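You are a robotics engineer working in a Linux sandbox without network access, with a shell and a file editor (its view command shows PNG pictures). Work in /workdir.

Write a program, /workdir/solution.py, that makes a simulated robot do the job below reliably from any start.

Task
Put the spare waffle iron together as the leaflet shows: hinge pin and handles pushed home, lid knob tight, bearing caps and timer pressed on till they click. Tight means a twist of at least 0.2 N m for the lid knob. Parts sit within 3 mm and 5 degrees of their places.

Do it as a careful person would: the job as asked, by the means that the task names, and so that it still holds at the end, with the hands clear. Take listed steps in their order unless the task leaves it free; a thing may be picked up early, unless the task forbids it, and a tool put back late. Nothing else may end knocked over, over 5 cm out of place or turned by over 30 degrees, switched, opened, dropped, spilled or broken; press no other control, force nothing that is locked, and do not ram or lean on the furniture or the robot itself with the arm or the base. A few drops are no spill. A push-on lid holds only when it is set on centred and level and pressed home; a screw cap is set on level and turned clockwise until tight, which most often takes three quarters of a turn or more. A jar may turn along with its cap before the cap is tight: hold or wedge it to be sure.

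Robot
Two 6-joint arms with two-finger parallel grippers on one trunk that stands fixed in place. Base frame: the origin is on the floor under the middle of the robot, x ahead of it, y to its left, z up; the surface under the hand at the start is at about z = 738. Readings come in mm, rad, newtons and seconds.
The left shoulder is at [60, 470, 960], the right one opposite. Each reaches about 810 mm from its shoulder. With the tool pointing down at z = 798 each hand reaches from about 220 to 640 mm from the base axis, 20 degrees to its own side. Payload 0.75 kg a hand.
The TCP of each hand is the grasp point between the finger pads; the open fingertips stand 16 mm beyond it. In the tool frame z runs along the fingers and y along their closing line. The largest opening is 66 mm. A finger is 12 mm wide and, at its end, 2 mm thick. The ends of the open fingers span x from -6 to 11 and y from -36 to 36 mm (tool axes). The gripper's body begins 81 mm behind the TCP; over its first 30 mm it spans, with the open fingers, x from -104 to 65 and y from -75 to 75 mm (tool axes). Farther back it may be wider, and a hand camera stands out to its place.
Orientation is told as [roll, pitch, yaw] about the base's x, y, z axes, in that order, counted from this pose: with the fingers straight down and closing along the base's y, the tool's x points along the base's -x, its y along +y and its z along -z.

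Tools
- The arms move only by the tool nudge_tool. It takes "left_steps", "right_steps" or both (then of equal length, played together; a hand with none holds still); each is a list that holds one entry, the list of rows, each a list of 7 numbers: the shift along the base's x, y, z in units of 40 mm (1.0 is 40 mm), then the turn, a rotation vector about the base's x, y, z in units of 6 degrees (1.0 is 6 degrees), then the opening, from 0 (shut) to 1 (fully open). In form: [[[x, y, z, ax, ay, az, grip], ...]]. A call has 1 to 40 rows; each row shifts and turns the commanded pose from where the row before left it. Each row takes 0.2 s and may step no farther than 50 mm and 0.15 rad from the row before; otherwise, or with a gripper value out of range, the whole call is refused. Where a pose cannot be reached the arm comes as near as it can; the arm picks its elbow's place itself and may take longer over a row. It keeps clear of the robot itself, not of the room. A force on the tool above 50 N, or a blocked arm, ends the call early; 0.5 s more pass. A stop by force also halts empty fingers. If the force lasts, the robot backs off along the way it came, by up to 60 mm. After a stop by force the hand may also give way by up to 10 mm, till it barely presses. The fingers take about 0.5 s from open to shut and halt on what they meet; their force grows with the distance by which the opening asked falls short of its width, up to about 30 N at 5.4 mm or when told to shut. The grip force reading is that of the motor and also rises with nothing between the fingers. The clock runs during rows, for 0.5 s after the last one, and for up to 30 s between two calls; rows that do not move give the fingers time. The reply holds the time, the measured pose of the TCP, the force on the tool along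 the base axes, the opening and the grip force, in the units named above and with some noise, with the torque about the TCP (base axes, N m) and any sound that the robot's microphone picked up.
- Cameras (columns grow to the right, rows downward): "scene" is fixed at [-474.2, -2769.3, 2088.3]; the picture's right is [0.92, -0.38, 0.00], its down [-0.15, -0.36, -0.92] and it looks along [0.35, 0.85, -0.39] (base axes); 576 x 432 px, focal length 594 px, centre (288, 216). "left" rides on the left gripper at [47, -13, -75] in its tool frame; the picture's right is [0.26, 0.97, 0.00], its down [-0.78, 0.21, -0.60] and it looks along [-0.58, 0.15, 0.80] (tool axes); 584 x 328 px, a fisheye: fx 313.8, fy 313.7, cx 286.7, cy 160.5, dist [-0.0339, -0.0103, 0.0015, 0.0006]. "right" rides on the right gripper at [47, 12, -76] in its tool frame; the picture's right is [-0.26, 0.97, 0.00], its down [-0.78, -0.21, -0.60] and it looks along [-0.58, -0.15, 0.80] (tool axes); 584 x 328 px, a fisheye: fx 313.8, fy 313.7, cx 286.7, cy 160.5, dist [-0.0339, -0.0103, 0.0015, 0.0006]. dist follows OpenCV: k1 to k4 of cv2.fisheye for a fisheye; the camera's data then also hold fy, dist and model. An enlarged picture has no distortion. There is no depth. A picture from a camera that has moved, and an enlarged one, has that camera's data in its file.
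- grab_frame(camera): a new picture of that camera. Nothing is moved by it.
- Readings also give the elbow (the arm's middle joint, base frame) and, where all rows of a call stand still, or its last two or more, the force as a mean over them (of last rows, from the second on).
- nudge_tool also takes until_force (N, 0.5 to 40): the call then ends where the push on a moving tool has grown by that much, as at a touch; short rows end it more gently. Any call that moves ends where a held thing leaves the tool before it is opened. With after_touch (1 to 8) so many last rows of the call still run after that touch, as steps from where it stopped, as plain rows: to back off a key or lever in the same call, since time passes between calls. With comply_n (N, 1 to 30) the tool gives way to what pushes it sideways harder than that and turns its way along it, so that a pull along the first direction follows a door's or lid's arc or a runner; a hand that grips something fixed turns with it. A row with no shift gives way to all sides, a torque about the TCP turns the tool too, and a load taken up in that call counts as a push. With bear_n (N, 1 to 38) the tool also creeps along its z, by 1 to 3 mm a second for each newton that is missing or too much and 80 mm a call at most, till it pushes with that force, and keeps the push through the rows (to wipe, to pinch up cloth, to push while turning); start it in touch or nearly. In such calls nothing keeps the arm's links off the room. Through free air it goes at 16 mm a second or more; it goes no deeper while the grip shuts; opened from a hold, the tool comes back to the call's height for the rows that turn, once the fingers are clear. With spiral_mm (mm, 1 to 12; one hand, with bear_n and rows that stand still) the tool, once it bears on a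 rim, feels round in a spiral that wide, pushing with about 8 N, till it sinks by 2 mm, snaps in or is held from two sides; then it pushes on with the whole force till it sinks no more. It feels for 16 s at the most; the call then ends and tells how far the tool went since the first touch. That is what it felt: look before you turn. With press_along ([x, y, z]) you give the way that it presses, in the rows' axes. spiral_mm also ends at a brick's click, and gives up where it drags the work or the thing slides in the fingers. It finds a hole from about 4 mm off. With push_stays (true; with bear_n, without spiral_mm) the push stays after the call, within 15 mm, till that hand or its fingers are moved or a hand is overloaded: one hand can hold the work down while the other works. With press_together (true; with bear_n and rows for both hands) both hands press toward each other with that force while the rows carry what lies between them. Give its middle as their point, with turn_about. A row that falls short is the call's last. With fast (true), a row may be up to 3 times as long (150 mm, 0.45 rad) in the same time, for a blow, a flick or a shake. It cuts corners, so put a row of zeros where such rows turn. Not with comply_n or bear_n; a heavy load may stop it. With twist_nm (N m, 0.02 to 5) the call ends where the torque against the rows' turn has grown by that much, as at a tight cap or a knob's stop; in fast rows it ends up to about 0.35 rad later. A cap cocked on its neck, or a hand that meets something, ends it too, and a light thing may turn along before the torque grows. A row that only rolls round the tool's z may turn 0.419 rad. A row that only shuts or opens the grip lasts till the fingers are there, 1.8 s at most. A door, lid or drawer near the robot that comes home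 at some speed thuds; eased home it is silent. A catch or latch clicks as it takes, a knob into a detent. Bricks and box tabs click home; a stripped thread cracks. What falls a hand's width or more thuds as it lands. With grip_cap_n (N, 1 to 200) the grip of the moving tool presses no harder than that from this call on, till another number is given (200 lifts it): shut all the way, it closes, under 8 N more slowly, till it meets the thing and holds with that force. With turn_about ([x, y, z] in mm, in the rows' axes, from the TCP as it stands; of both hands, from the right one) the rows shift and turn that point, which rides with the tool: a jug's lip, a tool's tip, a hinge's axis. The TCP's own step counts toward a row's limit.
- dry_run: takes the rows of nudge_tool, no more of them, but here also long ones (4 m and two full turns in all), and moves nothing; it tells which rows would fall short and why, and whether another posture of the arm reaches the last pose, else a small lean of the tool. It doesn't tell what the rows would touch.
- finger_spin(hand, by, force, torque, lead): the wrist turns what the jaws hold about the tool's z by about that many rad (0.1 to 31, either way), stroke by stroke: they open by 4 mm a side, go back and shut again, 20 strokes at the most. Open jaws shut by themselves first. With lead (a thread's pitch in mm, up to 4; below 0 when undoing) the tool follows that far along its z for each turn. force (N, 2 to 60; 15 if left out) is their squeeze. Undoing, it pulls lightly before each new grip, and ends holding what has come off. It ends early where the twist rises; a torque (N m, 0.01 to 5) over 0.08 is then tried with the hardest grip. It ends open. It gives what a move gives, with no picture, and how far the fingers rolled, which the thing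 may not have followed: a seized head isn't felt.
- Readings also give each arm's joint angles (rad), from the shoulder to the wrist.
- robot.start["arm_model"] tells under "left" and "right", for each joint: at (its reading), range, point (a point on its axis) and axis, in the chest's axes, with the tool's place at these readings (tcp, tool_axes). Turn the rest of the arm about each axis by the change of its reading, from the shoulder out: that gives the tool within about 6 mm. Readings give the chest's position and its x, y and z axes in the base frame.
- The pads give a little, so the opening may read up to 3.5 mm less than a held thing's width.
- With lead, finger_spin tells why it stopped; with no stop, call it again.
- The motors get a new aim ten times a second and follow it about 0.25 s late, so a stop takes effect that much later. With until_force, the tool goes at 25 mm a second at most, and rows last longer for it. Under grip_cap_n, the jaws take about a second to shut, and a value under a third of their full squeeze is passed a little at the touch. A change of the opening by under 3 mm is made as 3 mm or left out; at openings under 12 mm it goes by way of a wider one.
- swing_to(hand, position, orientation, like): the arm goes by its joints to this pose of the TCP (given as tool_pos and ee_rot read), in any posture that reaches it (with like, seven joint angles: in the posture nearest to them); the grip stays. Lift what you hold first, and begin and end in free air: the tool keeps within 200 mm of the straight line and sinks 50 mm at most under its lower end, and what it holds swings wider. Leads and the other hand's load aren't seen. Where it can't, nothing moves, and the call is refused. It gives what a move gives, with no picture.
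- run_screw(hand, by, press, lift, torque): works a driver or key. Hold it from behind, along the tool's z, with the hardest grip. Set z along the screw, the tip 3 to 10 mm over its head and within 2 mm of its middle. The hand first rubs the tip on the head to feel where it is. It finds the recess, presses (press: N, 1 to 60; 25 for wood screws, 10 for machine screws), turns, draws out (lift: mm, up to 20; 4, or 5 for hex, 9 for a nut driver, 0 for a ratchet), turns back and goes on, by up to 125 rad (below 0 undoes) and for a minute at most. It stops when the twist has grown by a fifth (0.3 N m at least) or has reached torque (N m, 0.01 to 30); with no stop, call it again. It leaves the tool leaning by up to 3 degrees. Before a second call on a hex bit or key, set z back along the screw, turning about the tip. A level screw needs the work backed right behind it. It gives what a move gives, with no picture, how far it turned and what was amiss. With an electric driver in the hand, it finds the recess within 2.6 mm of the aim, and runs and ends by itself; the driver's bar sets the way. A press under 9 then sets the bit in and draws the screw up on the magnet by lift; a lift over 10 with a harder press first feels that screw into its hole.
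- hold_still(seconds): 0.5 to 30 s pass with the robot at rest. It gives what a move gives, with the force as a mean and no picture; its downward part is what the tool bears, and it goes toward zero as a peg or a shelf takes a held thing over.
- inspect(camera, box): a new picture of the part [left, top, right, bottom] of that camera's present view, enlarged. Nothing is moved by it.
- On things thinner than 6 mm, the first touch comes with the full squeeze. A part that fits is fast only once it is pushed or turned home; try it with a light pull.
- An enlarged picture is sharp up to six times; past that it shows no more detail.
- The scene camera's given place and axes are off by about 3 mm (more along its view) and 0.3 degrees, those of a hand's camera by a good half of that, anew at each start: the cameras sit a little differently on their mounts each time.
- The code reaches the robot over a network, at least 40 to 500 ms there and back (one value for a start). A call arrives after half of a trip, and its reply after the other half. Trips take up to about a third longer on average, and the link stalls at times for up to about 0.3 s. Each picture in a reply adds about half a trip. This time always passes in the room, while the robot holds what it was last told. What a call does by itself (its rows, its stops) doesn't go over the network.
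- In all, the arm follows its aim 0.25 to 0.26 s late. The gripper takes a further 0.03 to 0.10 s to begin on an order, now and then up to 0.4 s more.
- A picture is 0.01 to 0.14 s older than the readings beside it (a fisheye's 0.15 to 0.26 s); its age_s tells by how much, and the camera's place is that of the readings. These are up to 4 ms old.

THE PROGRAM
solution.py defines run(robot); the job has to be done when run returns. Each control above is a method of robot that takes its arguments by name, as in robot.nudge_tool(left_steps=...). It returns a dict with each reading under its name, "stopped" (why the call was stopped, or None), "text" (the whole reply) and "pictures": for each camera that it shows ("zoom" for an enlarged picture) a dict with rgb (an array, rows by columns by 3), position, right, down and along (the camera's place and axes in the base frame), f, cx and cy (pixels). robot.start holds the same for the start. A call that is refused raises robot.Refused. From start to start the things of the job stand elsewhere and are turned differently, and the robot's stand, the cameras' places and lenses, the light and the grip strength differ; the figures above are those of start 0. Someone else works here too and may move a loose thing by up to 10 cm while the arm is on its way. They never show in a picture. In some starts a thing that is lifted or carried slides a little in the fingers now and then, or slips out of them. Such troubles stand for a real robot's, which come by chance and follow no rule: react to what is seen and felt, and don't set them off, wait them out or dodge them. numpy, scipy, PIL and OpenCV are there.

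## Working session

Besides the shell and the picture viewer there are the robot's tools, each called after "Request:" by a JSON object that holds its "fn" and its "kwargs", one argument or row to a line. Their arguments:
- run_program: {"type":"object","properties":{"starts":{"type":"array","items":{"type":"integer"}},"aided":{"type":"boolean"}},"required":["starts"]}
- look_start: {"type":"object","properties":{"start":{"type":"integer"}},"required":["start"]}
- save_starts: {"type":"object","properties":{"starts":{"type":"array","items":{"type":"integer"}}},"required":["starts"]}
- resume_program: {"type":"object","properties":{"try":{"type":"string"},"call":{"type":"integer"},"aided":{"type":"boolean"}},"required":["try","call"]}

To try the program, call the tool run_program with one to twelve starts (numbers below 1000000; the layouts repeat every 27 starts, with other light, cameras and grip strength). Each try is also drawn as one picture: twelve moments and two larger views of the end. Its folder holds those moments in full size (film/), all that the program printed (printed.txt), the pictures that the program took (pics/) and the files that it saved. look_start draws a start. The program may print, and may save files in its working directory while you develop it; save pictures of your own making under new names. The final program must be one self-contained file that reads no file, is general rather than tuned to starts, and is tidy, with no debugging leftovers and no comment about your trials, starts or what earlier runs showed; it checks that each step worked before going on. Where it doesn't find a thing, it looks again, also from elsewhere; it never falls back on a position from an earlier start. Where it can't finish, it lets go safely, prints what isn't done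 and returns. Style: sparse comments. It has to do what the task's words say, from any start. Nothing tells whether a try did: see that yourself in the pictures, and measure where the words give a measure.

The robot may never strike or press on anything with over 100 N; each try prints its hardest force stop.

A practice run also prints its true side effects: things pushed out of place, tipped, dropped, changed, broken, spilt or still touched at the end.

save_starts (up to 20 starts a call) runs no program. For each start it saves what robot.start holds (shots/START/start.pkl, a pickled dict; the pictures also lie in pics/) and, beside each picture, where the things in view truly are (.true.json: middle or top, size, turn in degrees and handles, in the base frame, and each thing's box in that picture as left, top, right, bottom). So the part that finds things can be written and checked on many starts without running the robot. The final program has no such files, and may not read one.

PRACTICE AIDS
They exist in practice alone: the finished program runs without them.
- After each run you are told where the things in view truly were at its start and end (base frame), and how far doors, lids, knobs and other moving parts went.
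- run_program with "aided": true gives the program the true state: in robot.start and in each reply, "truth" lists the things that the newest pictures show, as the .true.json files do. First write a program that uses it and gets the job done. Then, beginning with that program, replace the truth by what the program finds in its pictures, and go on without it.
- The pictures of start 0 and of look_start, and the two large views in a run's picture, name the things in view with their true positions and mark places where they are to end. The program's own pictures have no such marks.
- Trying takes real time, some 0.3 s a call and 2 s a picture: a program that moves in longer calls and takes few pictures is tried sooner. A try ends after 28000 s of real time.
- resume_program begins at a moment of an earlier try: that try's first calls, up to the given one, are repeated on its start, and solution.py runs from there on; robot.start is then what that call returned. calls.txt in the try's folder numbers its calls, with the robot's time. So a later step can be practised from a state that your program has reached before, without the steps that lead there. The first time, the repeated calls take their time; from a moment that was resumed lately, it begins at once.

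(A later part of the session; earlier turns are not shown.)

```bash
cd /workdir && ls && wc -l src/*.py && cat mk.sh && cat exp12.py && cat src/a_core.py src/b_shape.py
```

```text
__pycache__
alltruth.txt
bundle.py
calib.py
crop.py
dims1.pkl
errm.py
errm2.py
exp1.py
exp10.py
exp11.py
exp12.py
exp2.py
exp3.py
exp4.py
exp5.py
exp6.py
exp7.py
exp8.py
exp9.py
fing.py
kin.py
m2.py
meas.py
mk.sh
mont.py
pics
plot.py
pmodels.py
replay.py
runs
shots
showlog.py
solution.py
src
start0
tmp
topview.py
vv.py
  214 src/a_core.py
  182 src/b_shape.py
  113 src/c_edge.py
  166 src/d_parts.py
   28 src/dev_kin.py
   98 src/dev_log.py
   82 src/dev_min.py
  162 src/e_belief.py
  197 src/f_arm.py
  140 src/g_find.py
  255 src/h_world.py
  264 src/i_hands.py
  196 src/j_table.py
 2097 total
#!/bin/bash
# usage: mk.sh extra files...
cat src/[a-z]_*.py "$@" > solution.py && python -m py_compile solution.py && wc -l solution.py

class Dev(Logged, Workplace): pass
def run(robot):
    import traceback
    w = Dev(Spy(robot)); w.views = []; w.moves = []
    try:
        truth_init(w)
        w.plan_table(); w.make_room(); save_state(w, 'room'); w.bring_frame(); save_state(w, 'frame')
    except Exception:
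        traceback.print_exc(file=OUT)
    finish(w)
import cv2
import numpy as np
from scipy.spatial import ConvexHull, cKDTree
from scipy.spatial.transform import Rotation

DEG = np.pi / 180
EX, EY, EZ = np.eye(3)
SIDE = {"left": 1.0, "right": -1.0}
DOWN = np.diag([-1.0, 1.0, -1.0])
UPPER, UPPER_LEAN, FORE, HAND = 305.94, 0.1974, 300.0, 199.8
Q_LOW = np.array([-3.054, -1.815, 0.035, -3.054, -1.832, -3.054])
Q_HIGH = np.array([3.054, 1.221, 3.106, 3.054, 2.199, 3.054])


def vec(*a):
    return np.array(a, float)


def unit(v):
    v = np.asarray(v, float)
    return v / max(np.linalg.norm(v), 1e-12)


def wrap(a, period=2 * np.pi):
    return (a + period / 2) % period - period / 2


def rot(v):
    return cv2.Rodrigues(np.asarray(v, float).reshape(3, 1))[0]


def rotvec(R):
    return Rotation.from_matrix(R).as_rotvec()


def rx(a):
    c, s = np.cos(a), np.sin(a)
    return np.array([[1, 0, 0], [0, c, -s], [0, s, c]])


def ry(a):
    c, s = np.cos(a), np.sin(a)
    return np.array([[c, 0, s], [0, 1, 0], [-s, 0, c]])


def rz(a):
    c, s = np.cos(a), np.sin(a)
    return np.array([[c, -s, 0], [s, c, 0], [0, 0, 1]])


def pose(p=(0, 0, 0), R=None):
    T = np.eye(4)
    T[:3, 3] = p
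    if R is not None:
        T[:3, :3] = R
    return T


def flat(x, y, z, yaw=0.0):
    return pose((x, y, z), rz(yaw))


def inv(T):
    return pose(-T[:3, :3].T @ T[:3, 3], T[:3, :3].T)


def apply(T, P):
    return np.asarray(P, float) @ T[:3, :3].T + T[:3, 3]


def shifted(T, d):
    return pose(T[:3, 3] + d, T[:3, :3])


def yaw_of(T):
    return np.arctan2(T[1, 0] - T[0, 1], T[0, 0] + T[1, 1])


def gap(A, B):
    return np.linalg.norm(A[:3, 3] - B[:3, 3]), np.linalg.norm(rotvec(A[:3, :3] @ B[:3, :3].T))


def blend(A, B, t):
    turn = rotvec(B[:3, :3] @ A[:3, :3].T)
    return pose(A[:3, 3] + t * (B[:3, 3] - A[:3, 3]), rot(t * turn) @ A[:3, :3])


def skew(w):
    return np.array([[0, -w[2], w[1]], [w[2], 0, -w[0]], [-w[1], w[0], 0]])


def screw(x):
    """The pose that a twist (shift, turn) leads to."""
    K = skew(x[3:])
    return pose((np.eye(3) + K / 2 + K @ K / 6) @ x[:3], rot(x[3:]))


def unscrew(T):
    w = rotvec(T[:3, :3])
    K = skew(w)
    return np.r_[np.linalg.solve(np.eye(3) + K / 2 + K @ K / 6, T[:3, 3]), w]


def adjoint(T):
    R = T[:3, :3]
    return np.block([[R, skew(T[:3, 3]) @ R], [np.zeros((3, 3)), R]])


def spread(x, y, z, roll, pitch, yaw):
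    """A covariance from deviations in mm and degrees."""
    return np.diag(vec(x, y, z, roll * DEG, pitch * DEG, yaw * DEG) ** 2)


def shoulder(hand):
    return vec(60, 470 * SIDE[hand], 960)


def arm_points(hand, q):
    """Elbow, wrist and tool pose for six joint angles."""
    s = SIDE[hand]
    base = rz(-s * q[0])
    elbow = shoulder(hand) + base @ ry(q[1] + UPPER_LEAN)[:, 2] * UPPER
    R = base @ ry(q[1] + q[2])
    wrist = elbow + R[:, 2] * FORE
    R = R @ rz(-s * q[3]) @ ry(q[4]) @ rz(-s * q[5])
    return elbow, wrist, pose(wrist + R[:, 2] * HAND, R)


def forward(hand, q):
    return arm_points(hand, q)[2]


def arm_axes(hand, q):
    """Each joint's axis and a point on it, and the tool pose."""
    s = SIDE[hand]
    elbow, wrist, T = arm_points(hand, q)
    across = rz(-s * q[0])[:, 1]
    fore = (wrist - elbow) / FORE
    axes = np.array([-s * EZ, across, across, -s * fore, rot(-s * q[3] * fore) @ across, -s * T[:3, 2]])
    return axes, np.array([shoulder(hand), shoulder(hand), elbow, wrist, wrist, wrist]), T


def torques(hand, q, force, at=(0, 0, 0)):
    """Joint torques (N m) from a force on a point of the tool."""
    axes, points, T = arm_axes(hand, q)
    return np.cross(axes, apply(T, at) - points) @ force / 1000


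def weight_torques(hand, q):
    axes, points, T = arm_axes(hand, q)
    centres = np.array([(points[1] + points[2]) / 2, (points[2] + points[3]) / 2, apply(T, (0, 0, -120))])
    lever = np.cross(axes[:, None], centres[None] - points[:, None])[..., 2]
    return -(lever * (np.arange(6)[:, None] <= [1, 2, 5])) @ vec(8, 8, 9) / 1000


def joints_for(hand, T, margin=0.0):
    """Joint angles with the elbow up and the wrist bent down, or None."""
    s = SIDE[hand]
    w = T[:3, 3] - HAND * T[:3, 2] - shoulder(hand)
    d = np.linalg.norm(w)
    if not 120 < d < UPPER + FORE - 0.5:
        return None
    yaw = np.arctan2(w[1], w[0])
    aim = np.arctan2(np.hypot(w[0], w[1]), w[2])
    upper = aim - np.arccos((UPPER ** 2 + d * d - FORE ** 2) / (2 * UPPER * d))
    fore = aim + np.arccos((FORE ** 2 + d * d - UPPER ** 2) / (2 * FORE * d))
    M = (rz(yaw) @ ry(fore)).T @ T[:3, :3]
    q = vec(-s * yaw, upper - UPPER_LEAN, fore - upper + UPPER_LEAN, -s * np.arctan2(M[1, 2], M[0, 2]),
            np.arccos(np.clip(M[2, 2], -1, 1)), -s * np.arctan2(M[2, 1], -M[2, 0]))
    if np.any(q < Q_LOW + margin) or np.any(q > Q_HIGH - margin):
        return None
    return q


class Camera:
    def __init__(self, pic):
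        self.rgb = pic.get("rgb")
        R = np.array([pic["right"], pic["down"], pic["along"]], float).T
        u, _, v = np.linalg.svd(R)
        self.T = pose(pic["position"], u @ v)
        self.f = vec(pic["f"], pic.get("fy", pic["f"]))
        self.c = vec(pic["cx"], pic["cy"])
        self.dist = np.array(pic["dist"], float) if pic.get("model") == "fisheye" else None

    def _bend(self, th):
        t = th * th
        k = self.dist
        return th * (1 + t * (k[0] + t * (k[1] + t * (k[2] + t * k[3]))))

    def pixels(self, P):
        """Pixels of points given in the camera's own axes."""
        if self.dist is None:
            return P[..., :2] / np.maximum(P[..., 2:], 1e-3) * self.f + self.c
        r = np.maximum(np.hypot(P[..., 0], P[..., 1]), 1e-9)
        scale = self._bend(np.minimum(np.arctan2(r, P[..., 2]), 1.5)) / r
        return P[..., :2] * scale[..., None] * self.f + self.c

    def project(self, P):
        return self.pixels(apply(inv(self.T), P))

    def rays(self, uv):
        m = (np.asarray(uv, float) - self.c) / self.f
        if self.dist is not None:
            r = np.maximum(np.linalg.norm(m, axis=-1), 1e-9)
            th = r.copy()
            for _ in range(6):
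                th = th + (r - self._bend(th))
            m = m * (np.tan(np.minimum(th, 1.5)) / r)[..., None]
        d = np.concatenate([m, np.ones(m.shape[:-1] + (1,))], -1) @ self.T[:3, :3].T
        return d / np.linalg.norm(d, axis=-1, keepdims=True)

    def on_level(self, uv, z):
        d = self.rays(uv)
        return self.T[:3, 3] + d * ((z - self.T[2, 3]) / d[..., 2])[..., None]


# ---------------------------------------------------------------- shapes

CREASE, SOFT, INNER = 0, 1, 2
AXES = {"z": np.eye(3), "x": np.array([EY, EZ, EX]).T, "y": np.array([EZ, EX, EY]).T}


class Convex:
    """Half spaces n.p <= d, cut by a cylinder (centre, axis, radius) if one is given."""

    def __init__(self, n, d, tube=None):
        self.n, self.d, self.tube = np.array(n, float), np.array(d, float), tube

    def span(self, P, V, grow):
        den = V @ self.n.T
        den[np.abs(den) < 1e-9] = 1e-9
        t = (self.d + grow - P @ self.n.T) / den
        near = np.where(den < 0, t, -1e9).max(1)
        far = np.where(den > 0, t, 1e9).min(1)
        if self.tube:
            centre, axis, radius = self.tube
            p = P - centre
            p = p - np.outer(p @ axis, axis)
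            v = V - np.outer(V @ axis, axis)
            a, b = (v * v).sum(1) + 1e-12, (p * v).sum(1)
            disc = b * b - a * ((p * p).sum(1) - (radius + grow) ** 2)
            root = np.sqrt(np.maximum(disc, 0))
            near = np.where(disc > 0, np.maximum(near, (-b - root) / a), 1e9)
            far = np.minimum(far, (-b + root) / a)
        return near, far


def cuboid(x, y, z):
    return Convex(np.vstack([-np.eye(3), np.eye(3)]), [-x[0], -y[0], -z[0], x[1], y[1], z[1]])


def drum(radius, ends, centre=(0, 0), axis="z"):
    M = AXES[axis]
    return Convex([-M[:, 2], M[:, 2]], [-ends[0], ends[1]], (M @ vec(*centre, 0), M[:, 2], radius))


def hull(points):
    planes = np.unique(ConvexHull(points).equations.round(4), axis=0)
    return Convex(planes[:, :3], -planes[:, 3])


def pm(a, middle=0.0):
    return middle - a, middle + a


class Shape:
    """Sampled edges of a part, and the solids that hide them."""

    def __init__(self, step):
        self.step, self.rows, self.solids = step, [], []

    def add(self, P, D, A, B, kind, r, weight):
        n = len(P)
        self.rows.append(np.hstack([np.broadcast_to(np.asarray(v, float), (n, 3)) for v in (P, D, A, B)]
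                                   + [np.tile([kind, r, weight], (n, 1))]))

    def count(self, length):
        return max(2, int(length / self.step))

    def line(self, p, q, a, b, kind=CREASE, r=0.0, weight=1.0):
        p, q, a, b = vec(*p), vec(*q), unit(a), unit(b)
        n = self.count(np.linalg.norm(q - p))
        P = p + np.outer((np.arange(n) + 1) / (n + 1), q - p) - r * (a + b) / (1 + a @ b)
        self.add(P, unit(q - p), a, b, kind, r, weight)

    def ring(self, radius, level, a, b, kind=CREASE, r=0.0, centre=(0, 0), axis="z", keep=None, weight=1.0):
        """A circular edge; a and b are the (radial, axial) normals of its two faces."""
        a, b, M = unit(a), unit(b), AXES[axis]
        n = max(20, self.count(2 * np.pi * radius))
        t = np.arange(n) * 2 * np.pi / n
        out = np.stack([np.cos(t), np.sin(t), 0 * t], 1)
        inset = r * (a + b) / (1 + a @ b)
        P = (out * (radius - inset[0]) + vec(*centre, level - inset[1])) @ M.T
        D, A, B = np.cross(EZ, out) @ M.T, (out * a[0] + EZ * a[1]) @ M.T, (out * b[0] + EZ * b[1]) @ M.T
        k = np.ones(n, bool) if keep is None else keep(out @ M.T)
        self.add(P[k], D[k], A[k], B[k], kind, r, weight)

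    def rod(self, radius, ends, centre=(0, 0), axis="z", solid=True):
        M = AXES[axis]
        n = self.count(ends[1] - ends[0])
        P = np.array([M @ vec(*centre, h) for h in np.linspace(*ends, n + 2)[1:-1]])
        sides = [M[:, 0], M[:, 1], -M[:, 0], -M[:, 1]]
        for i in range(4):
            self.add(P, M[:, 2], sides[i], sides[i - 1], SOFT, radius, 1.0)
        if solid:
            self.solid(drum(radius, ends, centre, axis))

    def prism(self, outline, ends, axis="z", r=0.0, caps=(CREASE, CREASE), sides=True, skip=(), weight=1.0):
        """Edges of an extruded outline; anticlockwise for a body, clockwise for a hole."""
        M, outline = AXES[axis], np.array(outline, float)
        along = np.roll(outline, -1, 0) - outline
        normals = [M @ unit((d[1], -d[0], 0)) for d in along]
        for i, p in enumerate(outline):
            if i not in skip:
                for level, sign, kind in zip(ends, (-1, 1), caps):
                    if kind is not None:
                        face = M[:, 2] * (-sign if kind == INNER else sign)
                        self.line(M @ vec(*p, level), M @ vec(*(p + along[i]), level), normals[i], face, kind,
                                  r if kind != INNER else 0, weight)
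            if sides and i not in skip and (i - 1) % len(outline) not in skip:
                convex = along[i - 1][0] * along[i][1] - along[i - 1][1] * along[i][0] > 0
                self.line(M @ vec(*p, ends[0]), M @ vec(*p, ends[1]), normals[i - 1], normals[i],
                          CREASE if convex else INNER, r if convex else 0, weight)

    def box(self, x, y, z, solid=True, **how):
        self.prism(rectangle(x, y), z, **how)
        if solid:
            self.solid(cuboid(x, y, z), r=how.get("r", 0.0))

    def patch(self, x, y, z, weight=1.0):
        corners = rectangle(x, y)
        for i in range(4):
            self.line((*corners[i - 1], z), (*corners[i], z), EZ, EZ, INNER, weight=weight)

    def solid(self, body, hole=None, r=0.0):
        self.solids.append((body, hole, 0.25 + 0.45 * r))

    def done(self):
        E = np.vstack(self.rows)
        self.P, self.D, self.A, self.B = E[:, 0:3], E[:, 3:6], E[:, 6:9], E[:, 9:12]
        self.kind, self.r, self.weight = E[:, 12:].T
        self.middle = (self.P.min(0) + self.P.max(0)) / 2
        self.size = np.linalg.norm(self.P - self.middle, axis=1).max()
        return self

    def skin(self, step):
        """Points all over the surface."""
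        found = [self.P]
        for M in AXES.values():
            low, high = (self.P @ M).min(0) - 3, (self.P @ M).max(0) + 3
            u, v = np.meshgrid(np.arange(low[0], high[0], step), np.arange(low[1], high[1], step))
            P = np.stack([u.ravel(), v.ravel(), np.zeros(u.size)], 1) @ M.T
            V = np.tile(M[:, 2], (len(P), 1))
            for body, hole, _ in self.solids:
                near, far = body.span(P, V, 0)
                first, last = (far, far) if hole is None else hole.span(P, V, 0)
                first, last = np.where(first < last, [first, last], far)
                for a, b in ((near, np.minimum(first, far)), (np.maximum(last, near), far)):
                    found += [(P + t[:, None] * V)[a < b - 0.01] for t in (a, b)]
        return thinned(np.vstack(found), step)

    def facing(self, eye):
        """Places of the edge samples as seen from eye, which of them face it, and which are outline."""
        v = eye - self.P
        v /= np.linalg.norm(v, axis=1, keepdims=True)
        a, b = (self.A * v).sum(1), (self.B * v).sum(1)
        outline = (a > 0) != (b > 0)
        n = np.where(outline[:, None], self.A * np.abs(b)[:, None] + self.B * np.abs(a)[:, None], self.A + self.B)
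        X = self.P + n * (self.r / np.maximum(np.linalg.norm(n, axis=1), 1e-9))[:, None]
        seen = np.where(self.kind == CREASE, (a > 0) | (b > 0),
                        np.where(self.kind == SOFT, outline, (a > 0.05) & (b > 0.05)))
        return X, seen, outline

    def hides(self, X, eye, grow=None):
        V = eye - X
        length = np.linalg.norm(V, axis=1)
        V = V / length[:, None]
        hidden = np.zeros(len(X), bool)
        for body, hole, slack in self.solids:
            g = -slack if grow is None else grow
            near, far = body.span(X, V, g)
            near, far = np.maximum(near, 0), np.minimum(far, length)
            hit = near < far
            if hole is not None and hit.any():
                first, last = hole.span(X, V, -g)
                hit &= (near < first) | (far > last)
            hidden |= hit
        return hidden


def thinned(P, step):
    return P[np.unique(np.round(P / step), axis=0, return_index=True)[1]]


def rectangle(x, y):
    return [(x[0], y[0]), (x[1], y[0]), (x[1], y[1]), (x[0], y[1])]
```

```bash
cd /workdir && cat src/c_edge.py src/d_parts.py
```

```text
# ---------------------------------------------------------------- edges in pictures

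BINS = 8


class View:
    """A picture made ready for the search for edges."""

    def __init__(self, pic):
        self.cam = Camera(pic)
        self.rgb = self.cam.rgb
        self.size = vec(*self.rgb.shape[1::-1])
        self.img = cv2.GaussianBlur(((self.rgb.astype(np.float32) + 6) / 256) ** 0.8 * 256, (0, 0), 0.8)
        self.free = np.ones(self.rgb.shape[:2], bool)
        grey = self.img.mean(2)
        grain = np.abs(cv2.Laplacian(grey, -1))[self.rgb.max(2) < 250]
        self.floor = max(0.5, 0.9 * float(np.median(grain))) if grain.size else 0.5
        self.maps = {}

    def inside(self, uv):
        ok = ((uv > 2) & (uv < self.size - 3)).all(-1)
        at = np.where(ok[..., None], uv + 0.5, 0).astype(int)
        return ok & self.free[at[..., 1], at[..., 0]]

    def edge_maps(self, spread):
        """For each direction, how near a sharp edge of that direction lies, less the clutter there."""
        if not self.maps:
            soft = cv2.GaussianBlur(self.img, (0, 0), 0.7)
            gx, gy = cv2.Sobel(soft, -1, 1, 0) / 8, cv2.Sobel(soft, -1, 0, 1) / 8
            xx, yy, xy = (gx * gx).sum(2), (gy * gy).sum(2), (gx * gy).sum(2)
            angle = 0.5 * np.arctan2(2 * xy, xx - yy)
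            g = np.sqrt(xx + yy)
            v, u = np.indices(g.shape, np.float32)
            du, dv = np.cos(angle), np.sin(angle)
            beside = {k: cv2.remap(g, u + k * du, v + k * dv, cv2.INTER_LINEAR) for k in (-4, -1, 1, 4)}
            sharp = g - 0.5 * (beside[-4] + beside[4])
            ridge = (g >= beside[-1]) & (g > beside[1]) & (sharp > self.floor) & (sharp > 0.3 * g) & self.free
            self.ridges = [ridge & (np.abs(wrap(angle - k * np.pi / BINS, np.pi)) < 0.3) for k in range(BINS)]
        if spread not in self.maps:
            near = []
            for ridge in self.ridges:
                ridge = ridge.astype(np.float32)
                lines = (ridge > 0) & (cv2.boxFilter(ridge, -1, (7, 7), normalize=False) > 3.5)
                d = cv2.distanceTransform((~lines).astype(np.uint8), cv2.DIST_L2, 3)
                near.append(np.exp(-0.5 * (np.minimum(d, 99) / spread) ** 2))
            near = np.array(near)
            self.maps[spread] = (near - 0.6 * np.roll(near, BINS // 2, 0)) * self.free
        return self.maps[spread]

    def profiles(self, uv, normal, reach):
        """Offsets and strengths of the sharp edges across each sample."""
        k = np.arange(-reach - 5, reach + 6, dtype=np.float32)
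        along = np.stack([normal[:, 1], -normal[:, 0]], 1)
        line = uv[:, None] + k[None, :, None] * normal[:, None]
        cut = 0
        for d in (-2.2, -0.75, 0.75, 2.2):
            m = (line + d * along[:, None]).astype(np.float32)
            cut = cut + cv2.remap(self.img, m[..., 0], m[..., 1], cv2.INTER_LINEAR,
                                  borderMode=cv2.BORDER_REPLICATE) / 4
        g = np.linalg.norm(cut[:, 2:] - cut[:, :-2], axis=2) / 2
        low, mid, high = g[:, 3:-5], g[:, 4:-4], g[:, 5:-3]
        sharp = mid - 0.5 * (np.minimum(g[:, :-8], g[:, 1:-7]) + np.minimum(g[:, 8:], g[:, 7:-1]))
        peak = (mid >= high) & (mid > low) & (sharp > self.floor) & (sharp > 0.3 * mid) & self.inside(line[:, 5:-5])
        offset = k[5:-5] + 0.5 * (low - high) / np.minimum(low - 2 * mid + high, -1e-6)
        return offset, np.where(peak, np.minimum(sharp / (6 * self.floor), 1.0), 0.0)


class Trace:
    """The edge samples of one shape that a view shows; C is the shape's pose in the camera."""

    def __init__(self, view, shape, C, others=(), most=400):
        self.view = view
        eye = inv(C)[:3, 3]
        X, seen, outline = shape.facing(eye)
        P = apply(C, X)
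        seen &= (P[:, 2] > 15) & view.inside(view.cam.pixels(P))
        index = np.flatnonzero(seen)
        index = index[~shape.hides(X[index], eye)]
        for other, O in others:
            back = inv(O)
            index = index[~other.hides(apply(back, P[index]), back[:3, 3], 0.3)]
        if len(index) > most:
            index = index[np.linspace(0, len(index) - 1, most).astype(int)]
        uv = view.cam.pixels(P[index])
        t = view.cam.pixels(apply(C, X[index] + 0.1 * shape.D[index])) - uv
        length = np.linalg.norm(t, axis=1) + 1e-9
        self.index, self.X, self.uv, self.outline = index, X[index], uv, outline[index]
        self.normal = np.stack([-t[:, 1], t[:, 0]], 1) / length[:, None]
        self.weight = shape.weight[index] * np.minimum(length * 10 * shape.step / 4, 1.0)
        self.bin = np.round(np.arctan2(self.normal[:, 1], self.normal[:, 0]) / np.pi * BINS).astype(int) % BINS

    def search(self, reach):
        self.offset, self.strength = self.view.profiles(self.uv, self.normal, reach)

    def moved(self, C):
        return ((self.view.cam.pixels(apply(C, self.X)) - self.uv) * self.normal).sum(1)

    def slopes(self, C):
        """Change of each sample's offset with a shift and a turn of the shape in its own axes."""
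        P = apply(C, self.X)
        uv = self.view.cam.pixels(P)
        g = np.stack([((self.view.cam.pixels(P + 0.01 * e) - uv) * self.normal).sum(1) for e in np.eye(3)], 1)
        g = 100 * g @ C[:3, :3]
        return np.hstack([g, np.cross(self.X, g)])

    def pull(self, C, blur):
        """Distance of each sample to the edge that it most likely belongs to, and the trust in that."""
        d = self.offset - self.moved(C)[:, None]
        w = self.strength * np.exp(-0.5 * (d / blur) ** 2)
        total = w.sum(1)
        return (w * d).sum(1) / (total + 1e-9), total / (total + 0.12)


# ---------------------------------------------------------------- the parts, in mm from the middle of their foot

BOTH = (-1, 1)


def frame_shape(s):
    s.box(pm(170), pm(105), (2, 17), r=3)
    s.prism(rectangle(pm(105.5), pm(95.5)), (17, 20), caps=(INNER, CREASE), sides=False)
    s.prism(rectangle(pm(101.5), pm(91.5))[::-1], (17, 20), caps=(INNER, CREASE), sides=False)
    s.solid(cuboid(pm(105.5), pm(95.5), (17, 20)), cuboid(pm(101.5), pm(91.5), (0, 50)))
    for x in (-150, 150):
        s.box(pm(15, x), pm(28), (17, 104), r=0.8, caps=(INNER, CREASE), solid=False)
        s.solid(cuboid(pm(15, x), pm(28), (17, 104)), cuboid(pm(8.2, x), pm(12.2), (90, 120)), r=1)
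        s.prism(rectangle(pm(7, x), pm(11))[::-1], (90, 102.8), caps=(None, CREASE), sides=False)
        s.prism(rectangle(pm(8.2, x), pm(12.2))[::-1], (90, 104), caps=(None, CREASE), sides=False)
    s.patch(pm(22, 140), pm(20, -71.7), 17.3)
    s.ring(4, 19, (1, 0), (0, 1), centre=(-140, -72))


def pan_shape(s):
    for k in BOTH:
        for a, b, out in (((k * 100, -80), (k * 100, 80), k * EX), ((-90, k * 90), (90, k * 90), k * EY)):
            c, d = a - 2 * out[:2], b - 2 * out[:2]
            s.line((*a, 16.3), (*b, 16.3), out, EZ)
            s.line((*c, 16.3), (*d, 16.3), -out, EZ)
            s.line((*a, 0), (*b, 0), out, -EZ, r=3)
            s.line((*c, 2), (*d, 2), -out, EZ, INNER)
        s.box(pm(22), pm(1.5, k * 88.5), (17, 32))
    s.solid(cuboid(pm(100), pm(90), (0, 16.3)), cuboid(pm(98), pm(88), (2, 50)), r=2)


def block_shape(s):
    half = [(19, 12), (19, 38.5), (17.5, 40), (12.9, 40), (11.4, 38.5), (11.4, 28)]
    s.prism(half + [(-y, z) for y, z in half[::-1]], pm(12), "x")
    s.box(pm(6.5), pm(10.5), (0, 12), caps=(CREASE, None))
    s.solid(cuboid(pm(12), pm(19), (12, 28)))
    for k in BOTH:
        s.solid(hull([(x, k * y, z) for x in pm(12) for y, z in half]))


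def knuckle(s, y, z, keep):
    s.rod(9, y, (z, -116), "y")
    for end, k in zip(y, BOTH):
        s.ring(9, end, (1, 0), (0, k), centre=(z, -116), axis="y", keep=keep)
        s.ring(4.6, end, (-1, 0), (0, k), centre=(z, -116), axis="y")


def housing_shape(s):
    for radius, k in ((95, 1), (89.5, -1)):
        s.ring(radius, 26, (k, 0), (0, 1), keep=lambda P: np.abs(P[:, 0]) > 0.19)
    s.ring(95, 0, (1, 0), (0, -1), r=2)
    s.ring(88, 4, (-1, 0), (0, 1), INNER)
    s.rod(95, (3, 26), solid=False)
    s.solid(drum(95, (0, 26)), drum(89.5, (4, 99)), r=2)
    s.box((-168, -94), pm(11), (15.4, 26), skip=(1,))
    s.box((94, 180), pm(11), (15.4, 26), skip=(3,))
    s.box((180, 250), pm(7.3), (16, 26), skip=(3,))
    for k in BOTH:
        for j in BOTH:
            s.line((j * 15.7, k * 88.5, 26), (j * 15.7, k * 93.5, 26), (-j, 0, 0), EZ)
        knuckle(s, pm(5, k * 21), 40, lambda P: P[:, 2] > -0.6)
        s.box((-120, -93), pm(5, k * 21), (14, 24), skip=(1,))


def cap_shape(s):
    s.box(pm(15.5), pm(24.5), (30, 36), r=1.5)
    for k in BOTH:
        s.box(pm(15.5), pm(6, k * 18.5), (0, 30), caps=(CREASE, None), solid=False, skip=(1 - k,))
        s.solid(cuboid(pm(15.5), pm(6, k * 18.5), (0, 30)), cuboid(pm(12.5), pm(19.5), (-5, 50)))
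        for j in BOTH:
            s.line((j * 15.5, k * 12.5, 1), (j * 15.5, k * 12.5, 30), (j, 0, 0), (0, -k, 0))
            s.line((j * 12.5, k * 12.5, 1), (j * 12.5, k * 12.5, 30), (-j, 0, 0), (0, -k, 0))


def handle_shape(s):
    s.prism(rectangle(pm(12), (0, 20)), (-37, 31), "x")
    s.solid(cuboid((-37, 31), pm(12), (0, 20)), cuboid((-50, 20), pm(8), pm(6.1, 10)))
    s.box((31, 37), pm(12), (0, 20), r=1.5)
    s.prism(rectangle(pm(8), pm(6.1, 10))[::-1], (-35.4, 20), "x", caps=(CREASE, None), sides=False)


def eared_shape(s):
    s.ring(87, 25, (1, 0), (0, 1), keep=lambda P: np.abs(P[:, 0]) > 0.16)
    s.ring(81.1, 25, (-1, 0), (0, 1))
    s.ring(87, 0, (1, 0), (0, -1), r=1)
    s.rod(87, (2, 25), solid=False)
    s.solid(drum(87, (0, 25)), drum(81.1, (10, 99)), r=1)
    for k in BOTH:
        s.box(pm(14), pm(14, k * 101), (13.2, 25), skip=(1 - k,))
    for i in range(-3, 4):
        for j in range(-3, 4):
            if i * i + j * j <= 9:
                s.box(pm(6.15, i * 23), pm(6.15, j * 23), (10, 18), caps=(None, CREASE), sides=False)


def bossed_shape(s):
    s.ring(87, 14, (1, 0), (0, 1), r=1)
    s.ring(87, 5.3, (1, 0), (0, -1), r=1)
    s.rod(87, (6.3, 13), solid=False)
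    s.solid(drum(87, (5.3, 14)), r=1.5)
    for radius, foot, top in ((11, 14, 36.7), (3.8, 36.7, 57)):
        s.rod(radius, (foot, top))
        s.ring(radius, top, (1, 0), (0, 1), r=0.6)
        s.ring(radius, foot, (1, 0), (0, 1), INNER)


def lid_shape(s):
    s.ring(95, 0, (1, 0), (0, -1))
    s.rod(95, (0, 24.7))
    s.ring(95, 24.7, (1, 0), (1, 1))
    s.ring(84, 34.4, (1, 1), (0.1, 1))
    s.solid(drum(84, (0, 34.4)))
    s.ring(4.5, 35, (-1, 0), (0, 1))
    s.box((40.5, 75), pm(11.3), (35, 46), caps=(None, CREASE))
    s.box((96, 250), pm(7.1), (17, 27), skip=(3,))
    knuckle(s, pm(15), 14, lambda P: P[:, 0] < 0.5)
    s.box((-108, -94), pm(15), (12, 22), skip=(1,))


def pin_shape(s):
    s.box(pm(10), (-45, -15), (0, 20), r=2)
    s.rod(3.8, (-15, 45), (10, 0), "y")
    s.ring(3.8, 45, (1, 0), (0, 1), centre=(10, 0), axis="y", r=0.5)


def knob_shape(s):
    s.rod(15, (6.2, 18.6))
    s.ring(15, 18.6, (1, 0), (1, 1))
    s.ring(13.3, 21, (1, 1), (0, 1))
    s.ring(15, 6.2, (1, 0), (1, -1))
    s.solid(drum(13.3, (6, 21)))


def timer_shape(s):
    s.box(pm(24), pm(18), (10, 19.5), r=2)
    s.box(pm(24), pm(18), (0, 10), caps=(CREASE, None))
    s.patch(pm(19), (-1.4, 14.4), 19.7)
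    s.ring(4.5, 20.5, (1, 0), (0, 1), centre=(0, -9.4))


class Kind:
    """turns: how many ways round it looks the same (0: any); centre: of its weight; weight: about, in N."""

    def __init__(self, name, draw, step, turns, centre, weight):
        self.name, self.turns, self.centre, self.weight = name, turns, vec(*centre), weight
        self.shape = Shape(step)
        draw(self.shape)
        self.shape.done()
        self.skin = self.shape.skin(3.0)
        self.coarse = thinned(self.skin, 9.0)


FRAME = Kind("frame", frame_shape, 2.5, 1, (0, 0, 20), 12)
PAN = Kind("drip pan", pan_shape, 3, 2, (0, 0, 4), 2.0)
BLOCK = Kind("bearing block", block_shape, 1.5, 2, (0, 0, 21), 0.2)
HOUSING = Kind("housing", housing_shape, 2.5, 1, (8, 0, 12), 5.5)
CAP = Kind("bearing cap", cap_shape, 1.5, 2, (0, 0, 22), 0.2)
HANDLE = Kind("handle", handle_shape, 1.5, 1, (2, 0, 10), 0.2)
EARED = Kind("eared grid", eared_shape, 3, 2, (0, 0, 10), 2.0)
BOSSED = Kind("bossed grid", bossed_shape, 2.5, 0, (0, 0, 10), 2.0)
LID = Kind("lid", lid_shape, 2.5, 1, (12, 0, 22), 5.5)
PIN = Kind("hinge pin", pin_shape, 1.5, 1, (0, -18, 10), 0.3)
KNOB = Kind("lid knob", knob_shape, 1.5, 0, (0, 0, 12), 0.1)
TIMER = Kind("timer", timer_shape, 1.5, 1, (0, 0, 12), 0.2)
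```

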